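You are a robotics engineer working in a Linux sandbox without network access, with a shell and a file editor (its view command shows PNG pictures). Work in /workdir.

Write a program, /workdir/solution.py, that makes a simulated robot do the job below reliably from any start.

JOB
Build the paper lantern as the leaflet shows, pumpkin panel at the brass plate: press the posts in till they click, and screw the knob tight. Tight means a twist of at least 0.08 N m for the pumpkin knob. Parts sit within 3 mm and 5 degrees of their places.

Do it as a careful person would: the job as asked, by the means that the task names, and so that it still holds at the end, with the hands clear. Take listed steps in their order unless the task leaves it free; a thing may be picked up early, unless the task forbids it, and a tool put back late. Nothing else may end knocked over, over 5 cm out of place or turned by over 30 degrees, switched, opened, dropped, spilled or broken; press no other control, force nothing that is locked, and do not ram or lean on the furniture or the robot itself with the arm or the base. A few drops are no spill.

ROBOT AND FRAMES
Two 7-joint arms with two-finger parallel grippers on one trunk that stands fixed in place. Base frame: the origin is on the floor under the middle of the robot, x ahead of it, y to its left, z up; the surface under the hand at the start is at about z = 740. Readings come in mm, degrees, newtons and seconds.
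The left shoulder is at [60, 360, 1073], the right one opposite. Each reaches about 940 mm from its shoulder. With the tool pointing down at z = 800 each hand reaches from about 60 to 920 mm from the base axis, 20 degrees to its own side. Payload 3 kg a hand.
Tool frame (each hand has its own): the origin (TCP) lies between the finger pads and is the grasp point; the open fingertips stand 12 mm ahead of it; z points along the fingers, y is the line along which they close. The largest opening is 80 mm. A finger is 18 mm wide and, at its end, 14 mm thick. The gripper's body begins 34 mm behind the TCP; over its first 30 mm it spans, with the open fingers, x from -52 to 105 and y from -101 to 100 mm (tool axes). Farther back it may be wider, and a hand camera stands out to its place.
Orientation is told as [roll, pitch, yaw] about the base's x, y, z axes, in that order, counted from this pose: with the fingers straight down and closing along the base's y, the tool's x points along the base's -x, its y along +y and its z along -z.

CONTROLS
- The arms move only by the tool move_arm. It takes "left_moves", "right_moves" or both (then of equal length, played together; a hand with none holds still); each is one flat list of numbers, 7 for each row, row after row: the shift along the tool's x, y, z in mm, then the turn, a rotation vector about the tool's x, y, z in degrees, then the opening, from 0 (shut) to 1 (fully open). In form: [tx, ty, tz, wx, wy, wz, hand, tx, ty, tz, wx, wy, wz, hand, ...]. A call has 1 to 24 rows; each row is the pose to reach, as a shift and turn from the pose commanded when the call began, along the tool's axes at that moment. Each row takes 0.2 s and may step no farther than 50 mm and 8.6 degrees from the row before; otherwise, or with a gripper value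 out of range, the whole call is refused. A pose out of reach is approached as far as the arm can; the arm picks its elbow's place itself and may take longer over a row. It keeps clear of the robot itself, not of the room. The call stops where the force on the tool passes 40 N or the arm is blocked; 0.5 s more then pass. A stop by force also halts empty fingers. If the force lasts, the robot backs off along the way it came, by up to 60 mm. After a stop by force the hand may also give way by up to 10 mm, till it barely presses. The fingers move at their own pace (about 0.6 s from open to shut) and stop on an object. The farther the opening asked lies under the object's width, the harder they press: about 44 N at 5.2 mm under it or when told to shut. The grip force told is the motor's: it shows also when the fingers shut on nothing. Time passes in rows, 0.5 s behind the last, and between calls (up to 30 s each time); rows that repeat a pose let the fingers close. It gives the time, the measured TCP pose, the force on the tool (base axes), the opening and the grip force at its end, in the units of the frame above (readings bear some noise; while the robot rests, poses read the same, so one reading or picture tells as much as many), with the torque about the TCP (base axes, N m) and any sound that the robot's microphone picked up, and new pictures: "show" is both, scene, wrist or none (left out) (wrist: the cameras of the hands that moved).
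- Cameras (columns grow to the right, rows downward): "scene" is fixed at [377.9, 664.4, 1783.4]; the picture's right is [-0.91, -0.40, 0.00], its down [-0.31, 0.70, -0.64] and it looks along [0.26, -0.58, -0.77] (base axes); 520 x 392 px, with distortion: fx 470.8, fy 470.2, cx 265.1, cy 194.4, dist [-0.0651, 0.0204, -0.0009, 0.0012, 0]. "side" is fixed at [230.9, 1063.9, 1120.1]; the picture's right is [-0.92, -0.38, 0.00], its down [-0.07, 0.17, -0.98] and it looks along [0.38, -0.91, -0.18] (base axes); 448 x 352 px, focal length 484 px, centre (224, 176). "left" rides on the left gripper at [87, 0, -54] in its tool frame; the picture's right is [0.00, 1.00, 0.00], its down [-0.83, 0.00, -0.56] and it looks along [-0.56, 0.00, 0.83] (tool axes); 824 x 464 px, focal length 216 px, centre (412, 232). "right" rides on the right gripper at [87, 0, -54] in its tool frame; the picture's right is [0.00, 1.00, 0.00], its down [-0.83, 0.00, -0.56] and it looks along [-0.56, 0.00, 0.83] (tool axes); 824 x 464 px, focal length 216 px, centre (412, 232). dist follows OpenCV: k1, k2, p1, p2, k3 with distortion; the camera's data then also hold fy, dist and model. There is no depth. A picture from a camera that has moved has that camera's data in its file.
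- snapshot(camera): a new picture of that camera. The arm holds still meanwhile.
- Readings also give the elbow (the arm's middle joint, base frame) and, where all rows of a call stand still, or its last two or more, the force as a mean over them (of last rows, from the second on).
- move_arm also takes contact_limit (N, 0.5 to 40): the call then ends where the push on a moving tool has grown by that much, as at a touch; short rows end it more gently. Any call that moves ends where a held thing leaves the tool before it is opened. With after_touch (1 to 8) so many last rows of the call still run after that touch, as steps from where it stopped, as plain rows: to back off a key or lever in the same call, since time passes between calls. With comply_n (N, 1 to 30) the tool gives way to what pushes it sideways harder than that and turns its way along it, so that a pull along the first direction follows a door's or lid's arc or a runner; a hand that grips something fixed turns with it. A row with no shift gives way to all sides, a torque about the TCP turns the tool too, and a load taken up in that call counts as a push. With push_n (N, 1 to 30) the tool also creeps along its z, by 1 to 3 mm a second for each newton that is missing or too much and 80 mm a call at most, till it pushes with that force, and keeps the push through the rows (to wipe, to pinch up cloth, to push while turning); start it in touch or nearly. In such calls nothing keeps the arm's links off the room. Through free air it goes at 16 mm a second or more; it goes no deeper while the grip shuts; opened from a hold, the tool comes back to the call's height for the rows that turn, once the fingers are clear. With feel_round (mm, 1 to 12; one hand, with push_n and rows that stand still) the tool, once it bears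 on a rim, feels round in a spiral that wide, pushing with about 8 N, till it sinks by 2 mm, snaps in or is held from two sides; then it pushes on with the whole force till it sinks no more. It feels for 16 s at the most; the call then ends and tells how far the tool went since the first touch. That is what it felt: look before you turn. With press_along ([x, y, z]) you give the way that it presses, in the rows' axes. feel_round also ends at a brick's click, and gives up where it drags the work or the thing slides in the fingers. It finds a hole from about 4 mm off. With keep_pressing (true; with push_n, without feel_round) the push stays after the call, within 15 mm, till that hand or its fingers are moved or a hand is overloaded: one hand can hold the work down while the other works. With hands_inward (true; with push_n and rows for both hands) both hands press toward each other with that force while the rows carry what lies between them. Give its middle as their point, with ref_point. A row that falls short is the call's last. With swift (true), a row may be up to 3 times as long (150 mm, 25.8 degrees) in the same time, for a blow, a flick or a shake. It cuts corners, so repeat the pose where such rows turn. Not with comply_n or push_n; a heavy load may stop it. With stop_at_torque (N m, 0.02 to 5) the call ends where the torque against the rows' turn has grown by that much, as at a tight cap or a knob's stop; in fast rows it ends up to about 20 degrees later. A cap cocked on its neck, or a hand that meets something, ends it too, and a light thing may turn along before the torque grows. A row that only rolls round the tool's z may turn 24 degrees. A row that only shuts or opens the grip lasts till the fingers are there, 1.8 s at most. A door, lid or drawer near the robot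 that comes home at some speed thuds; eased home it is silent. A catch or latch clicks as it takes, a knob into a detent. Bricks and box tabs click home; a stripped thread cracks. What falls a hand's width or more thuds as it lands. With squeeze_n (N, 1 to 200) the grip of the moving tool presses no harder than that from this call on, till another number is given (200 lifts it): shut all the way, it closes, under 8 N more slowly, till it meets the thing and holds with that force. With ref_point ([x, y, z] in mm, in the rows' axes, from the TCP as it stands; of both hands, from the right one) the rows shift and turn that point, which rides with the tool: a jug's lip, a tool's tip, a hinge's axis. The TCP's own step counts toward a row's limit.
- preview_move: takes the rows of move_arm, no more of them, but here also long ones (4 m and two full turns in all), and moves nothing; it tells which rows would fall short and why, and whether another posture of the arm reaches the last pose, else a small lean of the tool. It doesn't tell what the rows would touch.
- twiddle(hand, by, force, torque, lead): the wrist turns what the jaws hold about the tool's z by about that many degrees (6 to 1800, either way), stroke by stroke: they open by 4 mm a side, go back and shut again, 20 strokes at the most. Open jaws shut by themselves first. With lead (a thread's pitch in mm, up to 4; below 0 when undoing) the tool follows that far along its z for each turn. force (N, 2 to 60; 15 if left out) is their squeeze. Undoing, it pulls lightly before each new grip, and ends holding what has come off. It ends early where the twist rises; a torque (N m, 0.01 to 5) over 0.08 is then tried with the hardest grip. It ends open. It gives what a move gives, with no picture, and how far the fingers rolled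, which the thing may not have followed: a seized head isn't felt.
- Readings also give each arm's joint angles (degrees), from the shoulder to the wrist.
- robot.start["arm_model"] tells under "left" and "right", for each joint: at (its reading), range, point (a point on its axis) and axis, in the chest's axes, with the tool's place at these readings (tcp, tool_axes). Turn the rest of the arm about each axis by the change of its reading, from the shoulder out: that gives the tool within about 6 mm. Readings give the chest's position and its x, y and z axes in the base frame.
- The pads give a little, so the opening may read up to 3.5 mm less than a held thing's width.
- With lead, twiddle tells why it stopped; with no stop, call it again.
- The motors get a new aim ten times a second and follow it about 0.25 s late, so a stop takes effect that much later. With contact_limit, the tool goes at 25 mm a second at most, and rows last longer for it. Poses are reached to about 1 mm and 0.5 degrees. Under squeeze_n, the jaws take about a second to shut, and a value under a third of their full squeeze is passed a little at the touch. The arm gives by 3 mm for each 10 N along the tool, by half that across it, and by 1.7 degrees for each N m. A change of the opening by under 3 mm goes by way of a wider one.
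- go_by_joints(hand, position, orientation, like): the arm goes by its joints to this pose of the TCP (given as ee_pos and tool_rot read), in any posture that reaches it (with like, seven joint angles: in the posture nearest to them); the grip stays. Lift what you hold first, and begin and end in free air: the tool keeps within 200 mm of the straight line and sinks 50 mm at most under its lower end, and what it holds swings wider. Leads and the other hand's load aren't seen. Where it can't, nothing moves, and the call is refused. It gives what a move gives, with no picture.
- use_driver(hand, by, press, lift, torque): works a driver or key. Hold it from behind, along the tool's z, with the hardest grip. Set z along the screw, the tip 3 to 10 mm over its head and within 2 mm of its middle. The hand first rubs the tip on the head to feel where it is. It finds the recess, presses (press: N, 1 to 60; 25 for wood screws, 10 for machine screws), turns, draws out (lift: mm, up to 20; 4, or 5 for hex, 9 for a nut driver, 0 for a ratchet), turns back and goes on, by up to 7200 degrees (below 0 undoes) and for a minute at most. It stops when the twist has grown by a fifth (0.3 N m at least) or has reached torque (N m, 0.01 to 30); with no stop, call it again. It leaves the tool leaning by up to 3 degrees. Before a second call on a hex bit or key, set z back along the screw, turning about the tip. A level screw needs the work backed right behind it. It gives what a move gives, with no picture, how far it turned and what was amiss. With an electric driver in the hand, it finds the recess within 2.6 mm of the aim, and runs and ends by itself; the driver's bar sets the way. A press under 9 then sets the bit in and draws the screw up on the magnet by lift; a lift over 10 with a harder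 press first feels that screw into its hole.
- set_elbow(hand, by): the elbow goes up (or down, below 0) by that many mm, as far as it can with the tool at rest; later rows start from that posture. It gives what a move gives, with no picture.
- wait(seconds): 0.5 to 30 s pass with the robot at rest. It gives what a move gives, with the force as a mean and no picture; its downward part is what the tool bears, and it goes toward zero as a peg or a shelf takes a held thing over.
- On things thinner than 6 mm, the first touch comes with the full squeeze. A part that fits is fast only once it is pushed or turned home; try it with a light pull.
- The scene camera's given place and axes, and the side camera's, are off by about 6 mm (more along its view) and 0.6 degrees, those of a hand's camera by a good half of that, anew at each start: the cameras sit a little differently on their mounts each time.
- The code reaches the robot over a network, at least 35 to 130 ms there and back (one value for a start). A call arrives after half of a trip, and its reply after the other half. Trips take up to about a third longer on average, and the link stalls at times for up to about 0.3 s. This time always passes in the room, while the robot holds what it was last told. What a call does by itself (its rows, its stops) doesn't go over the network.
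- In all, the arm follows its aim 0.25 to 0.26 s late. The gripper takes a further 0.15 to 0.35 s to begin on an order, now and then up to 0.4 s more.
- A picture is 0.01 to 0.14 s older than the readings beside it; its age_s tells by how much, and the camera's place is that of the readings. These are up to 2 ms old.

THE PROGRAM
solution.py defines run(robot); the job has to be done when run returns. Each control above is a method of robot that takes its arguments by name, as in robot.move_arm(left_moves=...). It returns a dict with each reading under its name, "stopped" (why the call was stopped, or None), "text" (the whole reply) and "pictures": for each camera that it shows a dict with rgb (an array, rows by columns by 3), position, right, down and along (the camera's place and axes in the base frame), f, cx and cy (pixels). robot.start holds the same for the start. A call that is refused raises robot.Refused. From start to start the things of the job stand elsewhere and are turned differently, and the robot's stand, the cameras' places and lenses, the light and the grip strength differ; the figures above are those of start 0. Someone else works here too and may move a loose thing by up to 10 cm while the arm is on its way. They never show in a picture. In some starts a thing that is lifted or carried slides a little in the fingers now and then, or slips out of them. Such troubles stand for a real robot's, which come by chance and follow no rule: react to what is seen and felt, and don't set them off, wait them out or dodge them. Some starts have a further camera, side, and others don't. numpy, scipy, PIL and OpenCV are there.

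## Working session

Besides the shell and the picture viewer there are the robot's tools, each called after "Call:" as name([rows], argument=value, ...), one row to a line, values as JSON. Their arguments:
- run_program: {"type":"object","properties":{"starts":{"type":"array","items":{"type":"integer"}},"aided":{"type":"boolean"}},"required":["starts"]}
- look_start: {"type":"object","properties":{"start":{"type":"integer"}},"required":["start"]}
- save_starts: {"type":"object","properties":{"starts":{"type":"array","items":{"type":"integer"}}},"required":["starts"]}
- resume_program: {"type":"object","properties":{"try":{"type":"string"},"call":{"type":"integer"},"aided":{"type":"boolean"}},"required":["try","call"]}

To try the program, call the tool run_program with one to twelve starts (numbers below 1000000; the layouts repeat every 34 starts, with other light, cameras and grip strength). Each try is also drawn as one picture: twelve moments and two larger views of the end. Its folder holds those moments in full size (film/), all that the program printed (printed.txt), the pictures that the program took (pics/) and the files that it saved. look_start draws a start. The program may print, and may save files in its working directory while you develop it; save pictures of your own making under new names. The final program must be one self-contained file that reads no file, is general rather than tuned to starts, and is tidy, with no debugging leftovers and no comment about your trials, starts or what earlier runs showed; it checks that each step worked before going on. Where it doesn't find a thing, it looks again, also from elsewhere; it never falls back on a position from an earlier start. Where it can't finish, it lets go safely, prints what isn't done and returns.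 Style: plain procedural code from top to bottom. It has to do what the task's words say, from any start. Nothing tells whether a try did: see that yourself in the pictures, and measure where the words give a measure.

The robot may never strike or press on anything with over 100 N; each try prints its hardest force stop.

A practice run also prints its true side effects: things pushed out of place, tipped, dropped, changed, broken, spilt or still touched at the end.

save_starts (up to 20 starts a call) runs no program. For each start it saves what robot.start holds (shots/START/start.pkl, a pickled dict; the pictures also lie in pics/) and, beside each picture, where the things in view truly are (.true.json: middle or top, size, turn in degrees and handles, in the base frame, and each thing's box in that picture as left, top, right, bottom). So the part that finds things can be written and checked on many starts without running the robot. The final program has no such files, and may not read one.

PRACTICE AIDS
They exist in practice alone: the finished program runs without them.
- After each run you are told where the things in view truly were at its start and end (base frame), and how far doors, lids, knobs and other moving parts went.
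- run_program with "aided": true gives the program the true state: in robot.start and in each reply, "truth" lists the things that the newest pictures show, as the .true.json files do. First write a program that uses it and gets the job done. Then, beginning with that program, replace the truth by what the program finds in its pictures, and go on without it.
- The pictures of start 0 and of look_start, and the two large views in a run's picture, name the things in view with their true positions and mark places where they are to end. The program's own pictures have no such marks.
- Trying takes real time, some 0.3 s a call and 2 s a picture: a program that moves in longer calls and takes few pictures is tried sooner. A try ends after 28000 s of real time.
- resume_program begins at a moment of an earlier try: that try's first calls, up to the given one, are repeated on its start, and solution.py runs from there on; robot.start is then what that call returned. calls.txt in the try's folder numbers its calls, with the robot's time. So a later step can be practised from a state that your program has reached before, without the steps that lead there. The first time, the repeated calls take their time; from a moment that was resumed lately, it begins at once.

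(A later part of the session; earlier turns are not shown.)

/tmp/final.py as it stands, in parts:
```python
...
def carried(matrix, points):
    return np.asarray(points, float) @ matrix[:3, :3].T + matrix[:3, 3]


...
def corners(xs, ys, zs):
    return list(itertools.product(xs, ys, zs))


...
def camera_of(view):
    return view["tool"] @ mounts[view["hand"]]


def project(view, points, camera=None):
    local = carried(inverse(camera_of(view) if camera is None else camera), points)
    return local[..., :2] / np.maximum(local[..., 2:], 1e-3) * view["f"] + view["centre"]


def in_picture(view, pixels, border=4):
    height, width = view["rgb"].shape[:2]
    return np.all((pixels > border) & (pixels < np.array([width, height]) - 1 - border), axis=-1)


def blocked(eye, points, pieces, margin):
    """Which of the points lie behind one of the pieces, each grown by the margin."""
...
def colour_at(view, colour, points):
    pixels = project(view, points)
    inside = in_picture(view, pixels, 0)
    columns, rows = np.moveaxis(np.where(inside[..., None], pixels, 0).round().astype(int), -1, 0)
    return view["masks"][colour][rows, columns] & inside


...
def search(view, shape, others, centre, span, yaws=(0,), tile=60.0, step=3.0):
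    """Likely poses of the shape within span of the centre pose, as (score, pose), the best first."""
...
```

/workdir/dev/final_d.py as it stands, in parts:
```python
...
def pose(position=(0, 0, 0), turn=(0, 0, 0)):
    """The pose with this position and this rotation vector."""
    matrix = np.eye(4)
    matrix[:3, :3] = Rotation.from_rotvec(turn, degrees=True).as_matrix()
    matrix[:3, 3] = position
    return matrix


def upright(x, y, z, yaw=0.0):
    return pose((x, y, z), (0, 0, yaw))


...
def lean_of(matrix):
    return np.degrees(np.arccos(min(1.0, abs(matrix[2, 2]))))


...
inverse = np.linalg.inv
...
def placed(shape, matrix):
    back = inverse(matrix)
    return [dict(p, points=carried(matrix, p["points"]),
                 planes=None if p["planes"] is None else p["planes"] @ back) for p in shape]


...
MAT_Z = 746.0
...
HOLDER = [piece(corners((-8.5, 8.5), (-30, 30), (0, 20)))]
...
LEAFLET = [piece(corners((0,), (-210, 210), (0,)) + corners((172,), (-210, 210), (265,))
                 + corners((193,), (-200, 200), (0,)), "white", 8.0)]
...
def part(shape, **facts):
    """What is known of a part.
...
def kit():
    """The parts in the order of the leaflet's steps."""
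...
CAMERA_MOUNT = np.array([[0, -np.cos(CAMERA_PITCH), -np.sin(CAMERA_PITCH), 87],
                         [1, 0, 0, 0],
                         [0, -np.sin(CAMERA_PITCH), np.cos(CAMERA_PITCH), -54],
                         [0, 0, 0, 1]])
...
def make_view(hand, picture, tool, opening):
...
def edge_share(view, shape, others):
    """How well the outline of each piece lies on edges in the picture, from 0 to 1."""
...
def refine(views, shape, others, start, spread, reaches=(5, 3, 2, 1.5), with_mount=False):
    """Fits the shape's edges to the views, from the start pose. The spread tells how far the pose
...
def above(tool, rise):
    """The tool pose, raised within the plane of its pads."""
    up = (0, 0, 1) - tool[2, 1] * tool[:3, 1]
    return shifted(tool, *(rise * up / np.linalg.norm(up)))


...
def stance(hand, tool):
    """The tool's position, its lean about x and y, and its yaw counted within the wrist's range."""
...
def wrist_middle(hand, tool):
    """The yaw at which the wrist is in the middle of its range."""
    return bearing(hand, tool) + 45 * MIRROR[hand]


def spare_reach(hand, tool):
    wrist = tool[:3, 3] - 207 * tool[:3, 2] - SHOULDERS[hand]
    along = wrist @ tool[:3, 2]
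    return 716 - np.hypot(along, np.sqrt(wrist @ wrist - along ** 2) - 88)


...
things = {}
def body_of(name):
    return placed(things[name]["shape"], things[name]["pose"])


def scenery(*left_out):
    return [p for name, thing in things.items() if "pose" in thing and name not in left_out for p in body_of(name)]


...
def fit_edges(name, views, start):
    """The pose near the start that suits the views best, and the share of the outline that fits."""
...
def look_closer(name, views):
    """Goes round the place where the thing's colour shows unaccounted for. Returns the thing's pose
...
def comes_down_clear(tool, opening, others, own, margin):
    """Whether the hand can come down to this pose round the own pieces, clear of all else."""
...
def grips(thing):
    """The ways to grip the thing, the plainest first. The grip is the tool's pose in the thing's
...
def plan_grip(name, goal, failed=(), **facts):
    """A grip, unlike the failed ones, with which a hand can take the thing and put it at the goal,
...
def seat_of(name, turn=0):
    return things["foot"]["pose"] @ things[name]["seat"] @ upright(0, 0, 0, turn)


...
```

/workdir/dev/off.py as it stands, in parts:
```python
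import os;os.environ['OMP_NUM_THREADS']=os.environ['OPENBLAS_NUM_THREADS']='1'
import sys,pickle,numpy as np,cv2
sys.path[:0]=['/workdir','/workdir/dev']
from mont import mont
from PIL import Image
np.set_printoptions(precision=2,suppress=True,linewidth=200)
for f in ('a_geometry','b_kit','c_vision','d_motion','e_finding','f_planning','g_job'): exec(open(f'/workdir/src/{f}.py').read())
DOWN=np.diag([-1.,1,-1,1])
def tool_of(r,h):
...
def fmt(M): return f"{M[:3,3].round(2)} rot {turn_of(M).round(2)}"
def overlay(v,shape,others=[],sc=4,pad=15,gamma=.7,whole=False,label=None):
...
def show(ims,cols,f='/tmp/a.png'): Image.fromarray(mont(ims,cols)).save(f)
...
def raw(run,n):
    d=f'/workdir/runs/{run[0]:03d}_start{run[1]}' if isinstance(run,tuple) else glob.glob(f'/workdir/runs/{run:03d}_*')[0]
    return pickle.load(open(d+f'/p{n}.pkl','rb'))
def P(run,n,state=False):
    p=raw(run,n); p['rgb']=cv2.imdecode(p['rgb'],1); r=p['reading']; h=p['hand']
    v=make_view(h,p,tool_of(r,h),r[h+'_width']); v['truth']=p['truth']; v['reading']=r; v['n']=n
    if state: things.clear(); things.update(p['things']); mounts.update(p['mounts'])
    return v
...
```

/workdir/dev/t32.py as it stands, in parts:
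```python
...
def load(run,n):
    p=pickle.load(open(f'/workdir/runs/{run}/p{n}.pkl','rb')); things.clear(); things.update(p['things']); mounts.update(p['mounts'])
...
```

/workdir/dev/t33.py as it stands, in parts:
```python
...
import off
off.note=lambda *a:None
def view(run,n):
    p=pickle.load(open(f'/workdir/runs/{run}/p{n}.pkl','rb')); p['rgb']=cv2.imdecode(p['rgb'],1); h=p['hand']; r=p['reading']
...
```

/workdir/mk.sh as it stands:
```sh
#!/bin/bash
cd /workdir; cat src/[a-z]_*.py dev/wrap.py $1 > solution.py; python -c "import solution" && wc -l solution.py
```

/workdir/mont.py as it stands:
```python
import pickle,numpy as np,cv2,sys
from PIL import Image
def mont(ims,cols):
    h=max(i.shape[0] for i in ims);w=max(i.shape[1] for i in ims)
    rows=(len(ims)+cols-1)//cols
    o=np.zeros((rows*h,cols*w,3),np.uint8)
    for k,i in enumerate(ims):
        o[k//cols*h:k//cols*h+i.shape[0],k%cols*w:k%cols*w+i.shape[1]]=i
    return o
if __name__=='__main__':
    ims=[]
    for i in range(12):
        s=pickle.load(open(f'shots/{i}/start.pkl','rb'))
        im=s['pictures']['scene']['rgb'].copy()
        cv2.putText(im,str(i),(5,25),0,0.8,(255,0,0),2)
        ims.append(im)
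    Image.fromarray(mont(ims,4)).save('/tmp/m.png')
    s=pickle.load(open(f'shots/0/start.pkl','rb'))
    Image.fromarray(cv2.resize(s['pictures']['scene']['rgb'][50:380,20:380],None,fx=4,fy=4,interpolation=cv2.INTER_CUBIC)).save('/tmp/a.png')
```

View /tmp/a.png

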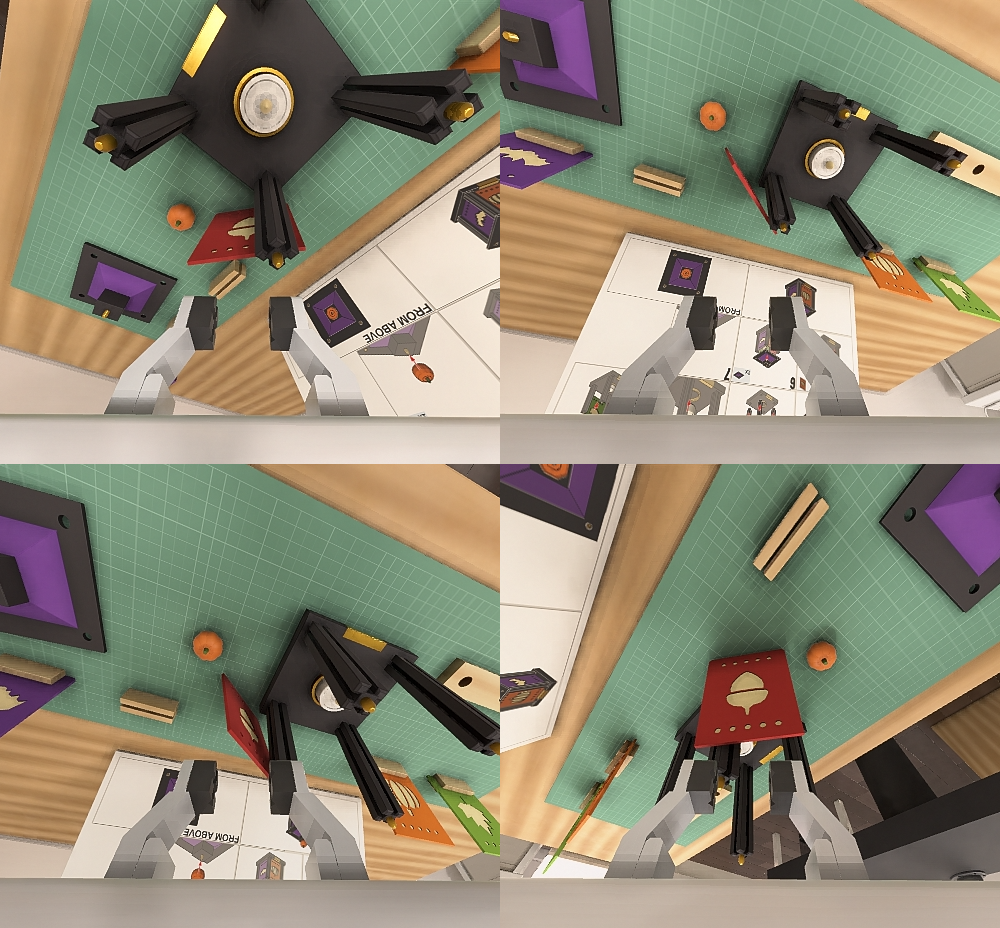

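```bash
cd /workdir && cat > dev/t34.py <<'E'
exec(open('/workdir/dev/off.py').read())
d='/workdir/runs/038_start6033/pics/'
def V(n):
    j=json.load(open(d+n+'.json')); h=n.split('_')[1]
    cam=np.eye(4); cam[:3,:4]=np.c_[j['right'],j['down'],j['along'],j['position']]
    j['rgb']=np.array(Image.open(d+n+'.png').convert('RGB'))
    return make_view(h,j,cam@inverse(CAMERA_MOUNT),25)
views=[V(n) for n in ('288_right','292_right','295_right','299_right')]
things.update(kit())
things.update(mat=part([],pose=upright(700,-40,MAT_Z)),stands=part([],pose=np.eye(4)))
for k in list(things):
    if k.startswith('post') or k=='tea light':
        things['foot']['shape']=things['foot']['shape']+placed(things[k]['shape'],things[k]['seat']); del things[k]
foot,share=refine(views,things['foot']['shape'],[],upright(695,-36.5,MAT_Z),(2,2,0,0,0,2),(8,5,3,2,1.5,1.5),with_mount=True)
print(fmt(foot),share); things['foot']['pose']=foot
things['knob']['pose']=upright(697,-177,MAT_Z); things['roof']['pose']=upright(691,-348,MAT_Z)
for k,y in (('leaf panel',245),('pumpkin panel',115),('bat panel',-355),('acorn panel',-225)):
    things[k]['pose']=upright(795,y,MAT_Z); things['stands']['shape']+=placed(HOLDER,things[k]['pose']); things[k]['stand']=[]; things[k]['first_pose']=things[k]['pose']
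things['leaflet']=part(LEAFLET,pose=upright(900,-40,740))
t=things['acorn panel']; t['spread']=(3,3,3,3,3,5); t.pop('pose')
best=None
for yaw in (-130,50):
  for lean in (-20,-10,10,20):
    s=upright(746,-117,799,yaw)@pose(turn=(0,lean,0))@pose((0,0,-54))
    w,sh=fit_edges('acorn panel',views,s)
    if best is None or sh>best[1]: best=(w,sh)
t['pose']=best[0]; print(fmt(best[0]),best[1],lean_of(best[0]))
pickle.dump(things,open('/tmp/st6033.pkl','wb'))
for key in ('top_grip','side_grip'):
    print(key, plan_grip('acorn panel',None,**t[key]) is not None, plan_grip('acorn panel',seat_of('acorn panel'),**t[key]) is not None)
th={**t,**t['top_grip']}; others=scenery('acorn panel')
for plan in grips(th):
    tool=t['pose']@plan['grip']@plan['offset']
    if lean_of(tool)>35: continue
    cl=max([m for m in (-10,-5,-2,0,2,4,9) if comes_down_clear(tool,plan['opening'],others,body_of('acorn panel'),m)]+[-99])
    if cl>=-2: print(plan['hand'],plan['yaw'],plan['scoop'],plan['grip'][:3,3].round(),'lean',lean_of(tool).round(),'spare',spare_reach(plan['hand'],tool).round(),spare_reach(plan['hand'],above(tool,50)).round(),'wrist',round(stance(plan['hand'],tool)[5]-wrist_middle(plan['hand'],tool)),'clear',cl)
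E
python dev/t34.py
```

```text
[693.55 -37.01 746.  ] rot [ 0.    0.   -0.44] 0.8721623909493764
[ 734.   -131.78  747.71] rot [-8.25 18.41 51.31] 0.08559123657662371 19.498190498860716
plan acorn panel right -90 [ 765.22 -113.35  853.37    0.77    0.15  -38.28] -20 9.00 [  0. -12. 112.]
plan acorn panel right -90 [ 765.22 -113.35  853.37    0.77    0.15  -38.28] -3 0 9.00 [  0. -12. 112.] -20
top_grip True True
side_grip False False
right -90 0 [  0.   0. 112.] lean 19.0 spare -4.0 -21.0 wrist -103 clear 2
right 90 0 [  0.   0. 112.] lean 19.0 spare -4.0 -21.0 wrist 77 clear 2
right -90 0 [  0. -12. 112.] lean 19.0 spare -10.0 -26.0 wrist -103 clear 9
right 90 0 [ -0. -12. 112.] lean 19.0 spare -10.0 -26.0 wrist 77 clear 9
right -90 0 [  0. -24. 112.] lean 19.0 spare -16.0 -32.0 wrist -102 clear 9
right 90 0 [ -0. -24. 112.] lean 19.0 spare -16.0 -32.0 wrist 78 clear 9
right -90 0 [  0. -32. 112.] lean 19.0 spare -20.0 -36.0 wrist -101 clear 9
right 90 0 [ -0. -32. 112.] lean 19.0 spare -20.0 -36.0 wrist 79 clear 9
right -90 -20 [  0.   0. 112.] lean 1.0 spare 64.0 63.0 wrist -103 clear 4
right 90 20 [  0.   0. 112.] lean 1.0 spare 64.0 63.0 wrist 77 clear 4
right -90 -20 [  0. -12. 112.] lean 1.0 spare 57.0 57.0 wrist -103 clear 9
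right 90 20 [ -0. -12. 112.] lean 1.0 spare 57.0 57.0 wrist 77 clear 9
right -90 -20 [  0. -24. 112.] lean 1.0 spare 51.0 50.0 wrist -102 clear 9
right 90 20 [ -0. -24. 112.] lean 1.0 spare 51.0 50.0 wrist 78 clear 9
right -90 -35 [  0.   0. 112.] lean 16.0 spare 108.0 120.0 wrist -103 clear 2
right -90 -20 [  0. -32. 112.] lean 1.0 spare 46.0 46.0 wrist -101 clear 9
right 90 35 [  0.   0. 112.] lean 16.0 spare 108.0 120.0 wrist 77 clear 2
right 90 20 [ -0. -32. 112.] lean 1.0 spare 46.0 46.0 wrist 79 clear 9
left -90 0 [  0.   0. 112.] lean 19.0 spare -45.0 -48.0 wrist 40 clear 2
right -90 -35 [  0. -12. 112.] lean 16.0 spare 101.0 113.0 wrist -103 clear 9
left 90 0 [  0.   0. 112.] lean 19.0 spare -45.0 -48.0 wrist -140 clear 2
right 90 35 [ -0. -12. 112.] lean 16.0 spare 101.0 113.0 wrist 77 clear 9
right -90 -45 [  0.   0. 112.] lean 26.0 spare 131.0 152.0 wrist -103 clear 2
left -90 0 [  0. -12. 112.] lean 19.0 spare -56.0 -59.0 wrist 40 clear 9
right -90 -35 [  0. -24. 112.] lean 16.0 spare 94.0 106.0 wrist -102 clear 9
right 90 45 [  0.   0. 112.] lean 26.0 spare 131.0 152.0 wrist 77 clear 2
left 90 0 [ -0. -12. 112.] lean 19.0 spare -56.0 -59.0 wrist -140 clear 9
right 90 35 [ -0. -24. 112.] lean 16.0 spare 94.0 106.0 wrist 78 clear 9
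right -90 -45 [  0. -12. 112.] lean 26.0 spare 124.0 145.0 wrist -102 clear 9
right -90 -35 [  0. -32. 112.] lean 16.0 spare 89.0 101.0 wrist -101 clear 9
left -90 0 [  0. -24. 112.] lean 19.0 spare -68.0 -71.0 wrist 41 clear 9
right 90 45 [ -0. -12. 112.] lean 26.0 spare 124.0 145.0 wrist 78 clear 9
right 90 35 [ -0. -32. 112.] lean 16.0 spare 89.0 101.0 wrist 79 clear 9
left 90 0 [ -0. -24. 112.] lean 19.0 spare -68.0 -71.0 wrist -139 clear 9
left -90 0 [  0. -32. 112.] lean 19.0 spare -76.0 -79.0 wrist 41 clear 9
right -90 -45 [  0. -24. 112.] lean 26.0 spare 117.0 138.0 wrist -102 clear 9
left 90 0 [ -0. -32. 112.] lean 19.0 spare -76.0 -79.0 wrist -139 clear 9
right 90 45 [ -0. -24. 112.] lean 26.0 spare 117.0 138.0 wrist 78 clear 9
left -90 -20 [  0.   0. 112.] lean 1.0 spare -35.0 -36.0 wrist 41 clear 4
right -90 -45 [  0. -32. 112.] lean 26.0 spare 113.0 133.0 wrist -101 clear 9
left 90 20 [  0.   0. 112.] lean 1.0 spare -35.0 -36.0 wrist -139 clear 4
right 90 45 [ -0. -32. 112.] lean 26.0 spare 113.0 133.0 wrist 79 clear 9
left -90 -20 [  0. -12. 112.] lean 1.0 spare -47.0 -48.0 wrist 41 clear 9
left 90 20 [ -0. -12. 112.] lean 1.0 spare -47.0 -48.0 wrist -139 clear 9
left -90 -20 [  0. -24. 112.] lean 1.0 spare -59.0 -60.0 wrist 41 clear 9
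left 90 20 [ -0. -24. 112.] lean 1.0 spare -59.0 -60.0 wrist -139 clear 9
left -90 -35 [  0.   0. 112.] lean 16.0 spare -33.0 -33.0 wrist 41 clear 2
left -90 -20 [  0. -32. 112.] lean 1.0 spare -67.0 -68.0 wrist 41 clear 9
left 90 35 [  0.   0. 112.] lean 16.0 spare -33.0 -33.0 wrist -139 clear 2
left 90 20 [ -0. -32. 112.] lean 1.0 spare -67.0 -68.0 wrist -139 clear 9
left -90 -35 [  0. -12. 112.] lean 16.0 spare -45.0 -45.0 wrist 41 clear 9
left 90 35 [ -0. -12. 112.] lean 16.0 spare -45.0 -45.0 wrist -139 clear 9
left -90 -45 [  0.   0. 112.] lean 26.0 spare -34.0 -34.0 wrist 41 clear 2
left -90 -35 [  0. -24. 112.] lean 16.0 spare -57.0 -57.0 wrist 41 clear 9
left 90 45 [  0.   0. 112.] lean 26.0 spare -34.0 -34.0 wrist -139 clear 2
left 90 35 [ -0. -24. 112.] lean 16.0 spare -57.0 -57.0 wrist -139 clear 9
left -90 -45 [  0. -12. 112.] lean 26.0 spare -46.0 -46.0 wrist 41 clear 9
left -90 -35 [  0. -32. 112.] lean 16.0 spare -65.0 -65.0 wrist 41 clear 9
left 90 45 [ -0. -12. 112.] lean 26.0 spare -46.0 -46.0 wrist -139 clear 9
left 90 35 [ -0. -32. 112.] lean 16.0 spare -65.0 -65.0 wrist -139 clear 9
left -90 -45 [  0. -24. 112.] lean 26.0 spare -58.0 -58.0 wrist 41 clear 9
left 90 45 [ -0. -24. 112.] lean 26.0 spare -58.0 -58.0 wrist -139 clear 9
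left -90 -45 [  0. -32. 112.] lean 26.0 spare -66.0 -66.0 wrist 41 clear 9
left 90 45 [ -0. -32. 112.] lean 26.0 spare -66.0 -66.0 wrist -139 clear 9
```

```bash
cd /workdir && python - <<'E'
s=open('dev/t34.py').read()
a=s.index("best=None"); b=s.index("pickle.dump")
s=s[:a]+'''import os
names=sorted(f[:-4] for f in os.listdir(d) if f.endswith('.png'))
print(names[-20:])
wide=[V(n) for n in names[-18:-4]]
views_round=lambda h,w:(print('rough',fmt(w)),views)[1]
t['pose']=look_closer('acorn panel',wide); print(fmt(t['pose']),lean_of(t['pose']), fmt(t['pose']@pose((0,0,54))))
show([overlay(v,body_of('acorn panel'),scenery('acorn panel'),sc=400) for v in views],4)
'''+s[b:]
s=s.replace("if cl>=-2: print","if cl>=-2 and spare_reach(plan['hand'],tool)>-3 and plan['yaw']>0: print")
open('dev/t34.py','w').write(s)
E
python dev/t34.py
```

```text
[693.55 -37.01 746.  ] rot [ 0.    0.   -0.44] 0.8721623909493764
['220_right', '222_right', '230_right', '233_right', '237_right', '242_left', '245_left', '248_left', '254_right', '257_right', '260_right', '265_right', '271_left', '274_left', '277_left', '282_left', '288_right', '292_right', '295_right', '299_right']
rough [ 745.67 -115.16  801.54] rot [-14.03   7.47 141.27]
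closer acorn panel <745.1 -117.3 798.8|-14.1 5.1 139.0> 0.47 0.93 [-0.2  -0.    0.98] [0]
closer acorn panel <745.1 -117.2 799.0|58.4 158.6 -5.9> 0.47 0.89 [-0.2  -0.   -0.98] [0]
[ 753.41 -124.27  745.9 ] rot [-14.15   5.13 138.98] 11.604026535510979 [ 745.1  -117.27  798.8 ] rot [-14.15   5.13 138.98]
plan acorn panel right -90 [ 723.33 -130.32  855.31    5.48    6.36   49.59] -20 9.00 [ -0.  24. 112.]
plan acorn panel right -90 [ 731.11 -121.18  855.32    5.48    6.36   49.59] -3 0 4.00 [ -0.  12. 112.] -20
top_grip True True
side_grip False False
right 90 0 [  0.   0. 112.] lean 12.0 spare 102.0 106.0 wrist 164 clear 0
right 90 0 [  0.  12. 112.] lean 12.0 spare 113.0 117.0 wrist 165 clear 2
right 90 0 [  0.  24. 112.] lean 12.0 spare 123.0 128.0 wrist 165 clear -2
right 90 0 [  0.  32. 112.] lean 12.0 spare 130.0 135.0 wrist 166 clear -2
right 90 20 [  0.   0. 112.] lean 8.0 spare 66.0 61.0 wrist 165 clear 0
right 90 -20 [  0.   0. 112.] lean 32.0 spare 126.0 138.0 wrist 164 clear 0
right 90 20 [  0.  12. 112.] lean 8.0 spare 76.0 71.0 wrist 165 clear 4
right 90 20 [  0.  24. 112.] lean 8.0 spare 86.0 81.0 wrist 165 clear 9
right 90 35 [  0.   0. 112.] lean 23.0 spare 34.0 21.0 wrist 165 clear 0
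right 90 20 [  0.  32. 112.] lean 8.0 spare 93.0 87.0 wrist 166 clear 9
left 90 0 [  0.   0. 112.] lean 12.0 spare 20.0 30.0 wrist -51 clear 0
right 90 35 [  0.  12. 112.] lean 23.0 spare 43.0 31.0 wrist 165 clear 4
right 90 45 [  0.   0. 112.] lean 33.0 spare 11.0 -6.0 wrist 165 clear 0
left 90 0 [  0.  12. 112.] lean 12.0 spare 21.0 31.0 wrist -50 clear 2
right 90 35 [  0.  24. 112.] lean 23.0 spare 53.0 40.0 wrist 166 clear 9
right 90 45 [  0.  12. 112.] lean 33.0 spare 20.0 3.0 wrist 165 clear 4
right 90 35 [  0.  32. 112.] lean 23.0 spare 59.0 46.0 wrist 166 clear 9
left 90 0 [  0.  24. 112.] lean 12.0 spare 22.0 32.0 wrist -49 clear -2
left 90 0 [  0.  32. 112.] lean 12.0 spare 22.0 33.0 wrist -48 clear -2
right 90 45 [  0.  24. 112.] lean 33.0 spare 30.0 12.0 wrist 166 clear 9
left 90 -20 [  0.   0. 112.] lean 32.0 spare 73.0 103.0 wrist -51 clear 0
right 90 45 [  0.  32. 112.] lean 33.0 spare 36.0 18.0 wrist 166 clear 9
```

View /tmp/a.png

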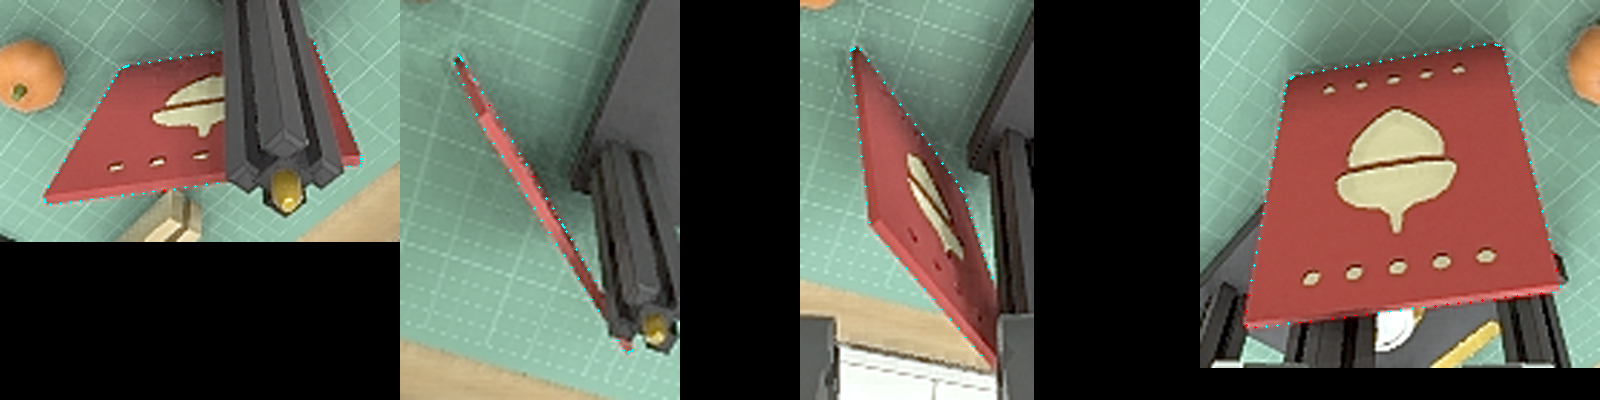

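```bash
cd /workdir && python - <<'E'
s=open('dev/t34.py').read()
a=s.index("for key in ('top_grip'")
s=s[:a]+'''
base=t['pose']
for turn in ((0,0,0),(0,0,180),(180,0,0),(0,180,0)):
    st=base@pose((0,0,54))@pose(turn=turn)@pose((0,0,-54))
    w,sh=fit_edges('acorn panel',views,st)
    t['pose']=w
    es=[edge_share(v,body_of('acorn panel'),scenery('acorn panel')) for v in views]
    print(turn,'share',round(sh,3),np.round(es,3),[ (key, plan_grip('acorn panel',None,**t[key]) is not None, plan_grip('acorn panel',seat_of('acorn panel'),**t[key]) is not None) for key in ('top_grip','side_grip')])
'''
s=s.replace("views=[V(n)","note=lambda *a:None\nviews=[V(n)")
open('dev/t35.py','w').write(s)
E
python dev/t35.py; grep -n "has_front" src/*.py | cut -c1-170; grep -h "closer" runs/0[23]*/log.txt 2>/dev/null | grep panel | cut -c1-140 | head -60
```

```text
[693.55 -37.01 746.  ] rot [ 0.    0.   -0.44] 0.8721623909493764
['220_right', '222_right', '230_right', '233_right', '237_right', '242_left', '245_left', '248_left', '254_right', '257_right', '260_right', '265_right', '271_left', '274_left', '277_left', '282_left', '288_right', '292_right', '295_right', '299_right']
rough [ 745.67 -115.16  801.54] rot [-14.03   7.47 141.27]
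[ 753.41 -124.27  745.9 ] rot [-14.15   5.13 138.98] 11.604026535510979 [ 745.1  -117.27  798.8 ] rot [-14.15   5.13 138.98]
(0, 0, 0) share 0.936 [0.99 0.98 0.99 0.89] [('top_grip', True, True), ('side_grip', False, False)]
(0, 0, 180) share 0.936 [0.99 0.98 0.99 0.89] [('top_grip', True, True), ('side_grip', False, False)]
(180, 0, 0) share 0.882 [0.93 0.93 0.97 0.86] [('top_grip', False, False), ('side_grip', False, False)]
(0, 180, 0) share 0.882 [0.93 0.93 0.97 0.86] [('top_grip', False, False), ('side_grip', False, False)]
src/b_kit.py:83:            "leeway": 2.5, "has_front": False, "top_grip": {}, "side_grip": {}, "hand": None,
src/b_kit.py:110:                seat=upright(0, 0, 0, side) @ upright(-47, 0, FOOT_TOP), depth=109, has_front=True)
src/b_kit.py:116:                         tilts=(0, 6, -6, 12, -12), least_match=0.55, has_front=True),
src/f_planning.py:80:            for turn in (0,) if thing["has_front"] else np.array([0, 90, -90, 180]) - plan["yaw"]:
435s c293 p81 closer acorn panel <726.0 113.1 756.6|26.9 -79.7 23.4> 0.80 0.98 [0.99 0.07 0.12] [0.95 0.96 0.96 0.92]
435s c293 p81 closer acorn panel <726.0 113.1 756.6|-115.2 -29.3 -100.0> 0.80 0.92 [ 0.99 -0.08 -0.12] [0.92 0.89 0.91 0.90]
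558s c376 p102 closer leaf panel <686.5 82.5 762.2|-5.2 -89.6 -4.6> 0.76 0.97 [ 1.   -0.01  0.01] [0.90 0.97 0.94 0.92]
558s c376 p102 closer leaf panel <685.9 82.7 763.6|121.7 -5.4 124.8> 0.76 0.92 [1.   0.02 0.03] [0.89 0.92 0.90 0.90]
674s c455 p123 closer bat panel <793.1 -243.4 800.3|-172.1 -52.4 -0.1> 0.54 0.89 [ 0. -0. -1.] [0.66 0.88 0.82 0.56]
674s c455 p123 closer bat panel <793.2 -243.4 800.0|-0.0 -0.1 33.7> 0.54 1.00 [ 0. -0.  1.] [0.85 0.87 0.82 0.75]
829s c559 p151 closer pumpkin panel <624.9 100.7 762.0|-67.7 57.6 39.4> 0.64 0.98 [-0.91 -0.42  0.06] [0.97 0.96 0.93 0.99]
829s c559 p151 closer pumpkin panel <624.9 100.7 762.0|90.7 41.8 -60.9> 0.64 0.93 [-0.91  0.42 -0.06] [0.95 0.94 0.89 0.93]
464s c311 p84 closer acorn panel <762.8 -83.2 800.0|170.1 -52.6 8.8> 0.53 0.90 [ 0.1   0.   -0.99] [0.92 0.91 0.95 0.85]
464s c311 p84 closer acorn panel <762.9 -83.2 799.7|-1.8 -5.7 -34.3> 0.53 0.94 [ 0.1  -0.    0.99] [0.97 0.91 0.98 0.90]
628s c416 p111 closer leaf panel <767.4 91.4 793.2|28.7 19.8 -107.8> 0.53 0.95 [-0.5  -0.    0.87] [0.86 0.86 0.91 0.91]
628s c416 p111 closer leaf panel <767.9 91.1 793.2|-87.1 126.6 22.8> 0.53 0.93 [-0.5  -0.01 -0.87] [0.86 0.88 0.90 0.86]
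753s c498 p132 closer bat panel <720.9 -58.2 799.8|117.6 -129.5 7.6> 0.64 0.87 [ 0.12 -0.01 -0.99] [0.81 0.81 0.73 0.80]
753s c498 p132 closer bat panel <720.9 -58.2 799.9|-5.6 -5.6 -95.4> 0.64 0.97 [0.12 0.01 0.99] [0.76 0.85 0.77 0.88]
881s c577 p153 closer pumpkin panel <749.2 175.6 762.7|-78.2 63.0 55.1> 0.50 0.99 [-0.96 -0.25 -0.09] [0.96 0.96 0.96 0.99]
881s c577 p153 closer pumpkin panel <749.2 175.6 762.7|72.6 54.4 -62.1> 0.50 0.94 [-0.97  0.25  0.09] [0.95 0.95 0.94 0.95]
514s c324 p87 closer acorn panel <771.6 -174.9 747.2|-81.9 -60.3 -81.8> 0.83 0.95 [ 1.  0. -0.] [0.98 0.98 0.97 0.91]
514s c324 p87 closer acorn panel <771.6 -174.8 747.2|56.4 -76.7 56.5> 0.83 1.00 [ 1. -0. -0.] [0.99 1.00 1.00 0.96]
639s c406 p108 closer leaf panel <759.8 143.0 793.7|74.5 73.8 65.2> 0.79 0.88 [-0.    0.99 -0.12] [0.80 0.77 0.68 0.93]
639s c406 p108 closer leaf panel <760.1 142.9 793.7|-64.7 -63.5 72.0> 0.79 0.96 [-0.   -0.99  0.12] [0.83 0.85 0.77 0.96]
750s c481 p129 closer leaf panel <759.6 142.8 793.5|74.7 73.6 65.3> 0.80 0.91 [-0.    0.99 -0.12] [0.83 0.80 0.67 0.92]
750s c481 p129 closer leaf panel <760.0 142.8 793.4|-64.6 -63.7 71.7> 0.80 0.98 [ 0.   -0.99  0.12] [0.86 0.83 0.74 0.96]
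862s c557 p150 closer leaf panel <760.1 142.9 793.6|-64.7 -63.6 71.8> 0.79 0.96 [-0.   -0.99  0.12] [0.86 0.82 0.77 0.97]
862s c557 p150 closer leaf panel <759.8 142.9 793.6|74.6 73.7 65.3> 0.79 0.89 [-0.    0.99 -0.12] [0.81 0.74 0.69 0.92]
1056s c679 p180 closer bat panel <789.8 -334.8 757.3|-67.4 76.9 83.4> 0.74 0.80 [-0.97  0.24 -0.  ] [0.82 0.82 0.87 0.78]
1056s c679 p180 closer bat panel <789.7 -334.7 757.4|57.3 81.3 -74.8> 0.74 0.84 [-0.97 -0.24 -0.  ] [0.82 0.85 0.90 0.82]
1183s c760 p201 closer pumpkin panel <723.1 115.6 756.7|-121.6 14.1 -121.0> 0.74 0.92 [ 0.98 -0.21 -0.01] [0.94 0.96 0.95 0.97]
1183s c760 p201 closer pumpkin panel <723.2 115.6 756.7|8.9 -89.4 -10.4> 0.74 1.00 [0.98 0.21 0.01] [0.98 0.99 0.99 0.99]
503s c321 p85 closer acorn panel <771.8 -209.8 760.3|40.7 68.1 -51.7> 0.85 0.99 [-0.97  0.    0.24] [0.99 0.96 0.98 1.00]
503s c321 p85 closer acorn panel <771.9 -209.9 760.3|-102.3 60.7 79.7> 0.85 0.94 [-0.97 -0.   -0.24] [0.97 0.94 0.95 0.94]
632s c402 p106 closer leaf panel <733.1 20.2 798.3|-91.2 135.3 15.8> 0.64 0.82 [-0.33  0.   -0.94] [0.57 0.93 0.86 0.79]
632s c402 p106 closer leaf panel <733.2 20.5 797.3|18.7 12.8 -110.9> 0.64 0.93 [-0.33 -0.    0.94] [0.58 0.94 0.89 0.88]
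873s c530 p143 closer leaf panel <804.8 208.9 769.3|127.7 -0.7 126.1> 0.82 1.00 [ 1.    0.   -0.01] [0.97 0.98 0.99 0.98]
873s c530 p143 closer leaf panel <804.9 208.9 769.3|-0.6 -89.3 -0.5> 0.82 0.98 [ 1.   -0.    0.01] [0.95 0.97 0.98 0.96]
1004s c611 p164 closer bat panel <785.4 -218.0 767.3|108.3 14.4 -104.2> 0.85 0.96 [-0.97  0.22  0.02] [0.96 0.98 0.97 0.93]
1004s c611 p164 closer bat panel <785.3 -218.0 767.2|-32.1 85.5 11.7> 0.85 1.00 [-0.97 -0.23 -0.02] [0.99 0.98 0.98 0.97]
1139s c695 p185 closer pumpkin panel <678.2 -55.3 791.2|9.2 -83.9 58.7> 0.67 0.96 [ 0.86 -0.48  0.18] [0.93 0.97 0.91 0.98]
1139s c695 p185 closer pumpkin panel <678.1 -55.3 791.2|-107.6 -76.9 -109.9> 0.67 0.87 [ 0.86  0.48 -0.18] [0.90 0.93 0.88 0.86]
395s c273 p75 closer acorn panel <683.2 -128.9 769.0|-119.6 -55.9 -77.8> 0.84 0.92 [ 0.91 -0.   -0.4 ] [0]
395s c273 p75 closer acorn panel <683.2 -128.9 769.0|28.9 -61.7 44.3> 0.84 1.00 [0.91 0.   0.4 ] [0]
582s c385 p105 closer leaf panel <857.5 270.1 756.2|-5.1 -74.4 -7.0> 0.70 0.96 [0.96 0.   0.27] [0]
582s c385 p105 closer leaf panel <857.3 270.1 756.2|139.0 -10.0 106.1> 0.70 0.96 [ 0.96 -0.   -0.26] [0]
715s c473 p130 closer leaf panel <863.8 270.1 747.3|-4.7 -84.2 -4.4> 0.65 0.92 [ 1.   -0.01  0.1 ] [0]
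715s c473 p130 closer leaf panel <863.7 270.1 747.5|130.3 -6.1 117.8> 0.65 0.96 [ 0.99  0.01 -0.1 ] [0]
879s c591 p161 closer bat panel <772.4 -142.1 765.7|70.5 -70.7 98.4> 0.79 0.97 [ 0.95 -0.3   0.1 ] [0]
879s c591 p161 closer bat panel <772.5 -142.2 765.6|-47.8 -92.5 -66.5> 0.79 1.00 [ 0.95  0.3  -0.1 ] [0]
1002s c674 p185 closer bat panel <759.1 -147.4 762.4|-87.1 51.8 65.4> 0.79 1.00 [-0.96 -0.27 -0.07] [0]
1002s c674 p185 closer bat panel <759.1 -147.3 762.4|65.1 61.9 -48.9> 0.79 0.97 [-0.96  0.27  0.06] [0]
367s c263 p72 closer acorn panel <758.1 -47.3 790.5|111.7 -102.5 36.3> 0.66 0.89 [ 0.59  0.   -0.81] [0]
367s c263 p72 closer acorn panel <758.1 -47.4 790.4|-26.7 -29.0 -82.1> 0.66 0.97 [ 0.59 -0.    0.81] [0]
533s c372 p102 closer leaf panel <713.6 247.2 754.2|-120.9 -22.0 -109.0> 0.78 0.93 [ 0.99 -0.03 -0.1 ] [0]
533s c372 p102 closer leaf panel <713.7 247.2 754.0|17.3 -83.0 16.8> 0.78 0.98 [0.99 0.03 0.1 ] [0]
650s c453 p123 closer bat panel <727.2 -142.4 757.7|-90.7 63.4 103.0> 0.77 0.84 [-0.97  0.25 -0.01] [0]
650s c453 p123 closer bat panel <727.2 -142.4 757.8|33.4 88.4 -54.3> 0.77 0.84 [-0.97 -0.25  0.  ] [0]
971s c647 p179 closer pumpkin panel <703.3 -5.9 802.6|91.1 17.2 41.1> 0.60 0.93 [ 0.27  0.96 -0.  ] [0]
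971s c647 p179 closer pumpkin panel <703.4 -6.1 802.6|-81.1 -40.1 16.9> 0.60 0.87 [ 0.27 -0.96 -0.  ] [0]
426s c288 p79 closer acorn panel <794.2 -136.5 759.9|-44.7 -90.9 -55.7> 0.84 0.93 [ 0.98  0.19 -0.1 ] [0]
426s c288 p79 closer acorn panel <794.1 -136.5 759.9|80.0 -61.3 99.8> 0.84 0.98 [ 0.98 -0.19  0.1 ] [0]
549s c369 p100 closer leaf panel <754.7 203.4 754.2|-16.4 95.0 17.2> 0.83 0.93 [-0.99  0.03 -0.1 ] [0]
549s c369 p100 closer leaf panel <754.7 203.3 754.2|109.6 22.4 -122.1> 0.83 0.98 [-0.99 -0.03  0.1 ] [0]
```

```bash
cd /workdir && ./mk.sh
```

```text
1497 solution.py
```

Call:
run_program(starts=[6033], aided=true)

```text
start 6033: the program ran to its end; ended at 678 s after 419 calls; force stops 0; side effects: none; picture: runs/039_start6033/film.png
truly, at the start (base frame, mm): battery tea light middle [550.0, -363.0, 762.0], turned -170.0 degrees; pumpkin lantern panel middle [795.0, 115.0, 800.0], turned -90.0 degrees; bat lantern panel middle [795.0, -355.0, 800.0], turned -90.0 degrees; leaf lantern panel middle [795.0, 245.0, 800.0], turned -90.0 degrees; acorn lantern panel middle [795.0, -225.0, 800.0], turned -90.0 degrees; lantern roof middle [691.0, -348.0, 771.0], turned 97.0 degrees; corner post middle [640.0, 285.0, 812.0], turned -90.0 degrees; corner post middle [640.0, 223.0, 812.0], turned -90.0 degrees; corner post middle [640.0, 161.0, 812.0], turned -90.0 degrees; corner post middle [640.0, 99.0, 812.0], turned -90.0 degrees; pumpkin knob middle [697.0, -177.0, 760.0], turned 104.0 degrees; lantern project board middle [710.0, -55.0, 754.0], turned -90.0 degrees; lantern foot middle [740.0, -55.0, 757.0], turned -90.0 degrees
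truly, at the end (base frame, mm): battery tea light middle [699.0, -36.0, 780.0], turned -174.0 degrees; pumpkin lantern panel middle [651.0, -34.0, 816.0], turned -93.0 degrees; bat lantern panel middle [696.0, -84.0, 816.0], turned -4.0 degrees; leaf lantern panel middle [745.0, -40.0, 816.0], turned 86.0 degrees; acorn lantern panel middle [702.0, 10.0, 816.0], turned 177.0 degrees; lantern roof middle [699.0, -37.0, 897.0], turned 85.0 degrees; corner post middle [655.0, 13.0, 816.0], turned -94.0 degrees; corner post middle [649.0, -81.0, 816.0], turned -94.0 degrees; corner post middle [749.0, 7.0, 816.0], turned -94.0 degrees; corner post middle [743.0, -87.0, 816.0], turned -94.0 degrees; pumpkin knob middle [699.0, -37.0, 928.0], turned -164.0 degrees
The knob holds a twist of 0.19 N m.
The lantern is built.

real 1485 cpu 60 calls 419
```

```bash
cd /workdir && python dev/final.py && md5sum solution.py && grep -n "def look_closer" -A38 src/e_finding.py | tail -16; cat > dev/t36.py <<'E'
exec(open('/workdir/dev/off.py').read())
import re
def face_of(name, views, where):
    points = carried(where, corners((0,), range(-36, 37, 2), range(22, 87, 2)))
    colour, others = things[name]["shape"][0]["colour"], scenery(name)
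    total, weight = 0.0, 1e-9
    for view in views:
        eye = camera_of(view)[:3, 3]
        rays = points - eye
        seen = in_picture(view, project(view, points)) & ~blocked(eye, points, others + view["fingers"], 1.0)
        sharpness = seen * (rays @ where[:3, 0]) ** 2 / np.sum(rays ** 2, axis=1) ** 2
        total, weight = total + sharpness * ~colour_at(view, colour, points), weight + sharpness
    face = (total / weight).reshape(37, -1)
    return face + face[::-1]
rows=[];cnt=0
for log in sorted(glob.glob('/workdir/runs/0[23]*/log.txt')):
    m=re.search(r'(\d+)_start(\d+)',log); run=(int(m[1]),int(m[2]))
    L_=[l for l in open(log) if ' closer ' in l and 'panel' in l]
    for a,b in zip(L_[::2],L_[1::2]):
        n=int(a.split()[2][1:]); name=' '.join(a.split()[4:6])
        def pp(l):
            v=[float(x) for x in re.search(r'<(.*)>',l)[1].replace('|',' ').split()]
            return pose(v[:3],v[3:])@pose((0,0,-54.05)), float(l.split('>')[1].split()[1])
        try:
            # reference: the state just after the survey
            k=next(i for i in range(10,40) if 'first_pose' in raw(run,i)['things']['knob'])
            P(run,k,True); ref=[P(run,i) for i in (1,2,3,8,9,10)]
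            R=face_of(name,ref,things[name]['pose'])
            P(run,n,True); close=[P(run,i) for i in range(n-3,n+1)]
        except Exception as e: print(run,n,'skip',repr(e)[:50]); continue
        F=[face_of(name,close,pp(l)[0]) for l in (a,b)]
        c=[np.corrcoef(R.ravel(),f.ravel())[0,1] for f in F]; s=[pp(l)[1] for l in (a,b)]
        i=int(np.argmax(c))
        print(run,n,name[:5],'corr %.2f %.2f'%(c[i],c[1-i]),'share %.2f %.2f'%(s[i],s[1-i]),'' if s[i]>s[1-i] else 'DIFFER')
        rows.append(cv2.resize((np.vstack([R.T[::-1],F[i].T[::-1]])*127).astype(np.uint8),None,fx=2,fy=2)[...,None].repeat(3,2))
show(rows,16)
E
python dev/t36.py
```

```text
/workdir/solution.py 1415 lines
43d457fb2fed452ae79bdd511a1dd351  solution.py
126-    if name.startswith("post"):
127-        rough = rough @ upright(0, 0, 0, np.degrees(np.arctan2(rough[2, 0], -rough[2, 1])))
128-    starts = [rough @ pose(turn=(flip, 0, 0)) @ pose(-middle) for flip in ((0, 180) if topples else (0,))]
129-    fits = [fit_edges(name, close, start) for start in starts]
130-    for where, share in fits: note("closer", name, where @ pose(middle), score, share, where[2, :3], [0])
131-    where, share = max(fits, key=lambda item: item[1])
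132-    return where if score > 0.15 and share > 0.5 else None
133-
134-
135-def find(name, views=()):
136-    """Searches the whole table for the thing, with more views from elsewhere until it shows."""
137-    thing = things[name]
138-    thing.pop("pose", None)
139-    views = list(views)
140-    for spots in ([] if views else LOOKOUTS, FURTHER_LOOKOUTS):
141-        views += overlook("right", spots) + overlook("left", spots)
(25, 12) 81 acorn corr 0.85 0.81 share 0.98 0.92 
(25, 12) 102 leaf  corr 0.67 0.60 share 0.97 0.92 
(25, 12) 123 bat p corr 0.88 0.73 share 1.00 0.89 
(25, 12) 151 pumpk corr 0.96 0.74 share 0.98 0.93 
(25, 14) 84 acorn corr 0.90 0.84 share 0.94 0.90 
(25, 14) 111 leaf  corr 0.98 0.84 share 0.95 0.93 
(25, 14) 132 bat p corr 0.95 0.76 share 0.97 0.87 
(25, 14) 153 pumpk corr 0.97 0.74 share 0.99 0.94 
(25, 27) 87 acorn corr 0.88 0.83 share 1.00 0.95 
(25, 27) 108 leaf  corr 0.93 0.84 share 0.96 0.88 
(25, 27) 129 leaf  corr 0.94 0.85 share 0.98 0.91 
(25, 27) 150 leaf  corr 0.94 0.84 share 0.96 0.89 
(25, 27) 180 bat p corr 0.89 0.66 share 0.84 0.80 
(25, 27) 201 pumpk corr 0.97 0.70 share 1.00 0.92 
(25, 9) 85 acorn corr 0.90 0.84 share 0.99 0.94 
(25, 9) 106 leaf  corr 0.98 0.89 share 0.93 0.82 
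(25, 9) 143 leaf  corr 0.95 0.85 share 1.00 0.98 
(25, 9) 164 bat p corr 0.93 0.69 share 1.00 0.96 
(25, 9) 185 pumpk corr 0.87 0.59 share 0.96 0.87 
(26, 10) 75 acorn corr 0.84 0.80 share 1.00 0.92 
(26, 10) 105 leaf  corr 0.96 0.82 share 0.96 0.96 DIFFER
(26, 10) 130 leaf  corr 0.97 0.83 share 0.96 0.92 
(26, 10) 161 bat p corr 0.88 0.69 share 1.00 0.97 
(26, 10) 185 bat p corr 0.89 0.69 share 1.00 0.97 
(26, 11) 72 acorn corr 0.88 0.83 share 0.97 0.89 
(26, 11) 102 leaf  corr 0.96 0.83 share 0.98 0.93 
(26, 11) 123 bat p corr 0.93 0.71 share 0.84 0.84 DIFFER
(26, 11) 179 pumpk corr 0.93 0.68 share 0.93 0.87 
(26, 28) 79 acorn corr 0.87 0.81 share 0.98 0.93 
(26, 28) 100 leaf  corr 0.97 0.81 share 0.98 0.93 
(26, 28) 121 bat p corr 0.89 0.65 share 1.00 0.95 
(26, 28) 145 bat p corr 0.82 0.53 share 1.00 0.95 
(26, 28) 187 pumpk corr 0.97 0.70 share 1.00 0.95 
(26, 28) 224 pumpk corr 0.97 0.70 share 1.00 0.91 
(26, 28) 274 pumpk corr 0.97 0.70 share 1.00 0.93 
(26, 28) 314 pumpk corr 0.94 0.66 share 1.00 0.91 
(26, 28) 338 pumpk corr 0.98 0.70 share 1.00 0.95 
(26, 29) 71 acorn corr 0.87 0.82 share 0.90 0.79 
(26, 29) 99 leaf  corr 0.98 0.84 share 0.90 0.85 
(26, 29) 120 bat p corr 0.86 0.64 share 0.99 0.90 
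(26, 29) 162 pumpk corr 0.97 0.70 share 1.00 0.96 
(27, 10) 35 acorn corr 0.85 0.81 share 1.00 0.92 
(27, 10) 59 acorn corr 0.86 0.82 share 0.89 0.84 
(27, 10) 86 acorn corr 0.86 0.81 share 0.94 0.89 
(27, 10) 110 leaf  corr 0.96 0.83 share 0.99 0.93 
(27, 10) 131 bat p corr 0.89 0.63 share 1.00 0.98 
(27, 10) 152 pumpk corr 0.94 0.72 share 0.99 0.96 
(27, 10) 176 pumpk corr 0.95 0.72 share 1.00 0.97 
(27, 11) 35 acorn corr 0.90 0.85 share 0.94 0.90 
(27, 11) 66 acorn corr 0.89 0.84 share 1.00 0.94 
(27, 11) 90 acorn corr 0.89 0.84 share 0.95 0.90 
(27, 11) 117 leaf  corr 0.96 0.80 share 0.98 0.96 
(27, 29) 35 acorn corr 0.88 0.84 share 0.98 0.92 
(27, 29) 59 acorn corr 0.88 0.84 share 0.96 0.90 
(27, 29) 80 leaf  corr 0.96 0.83 share 0.99 0.95 
(27, 29) 101 bat p corr 0.91 0.67 share 1.00 0.96 
(27, 29) 122 pumpk corr 0.96 0.73 share 1.00 0.96 
```

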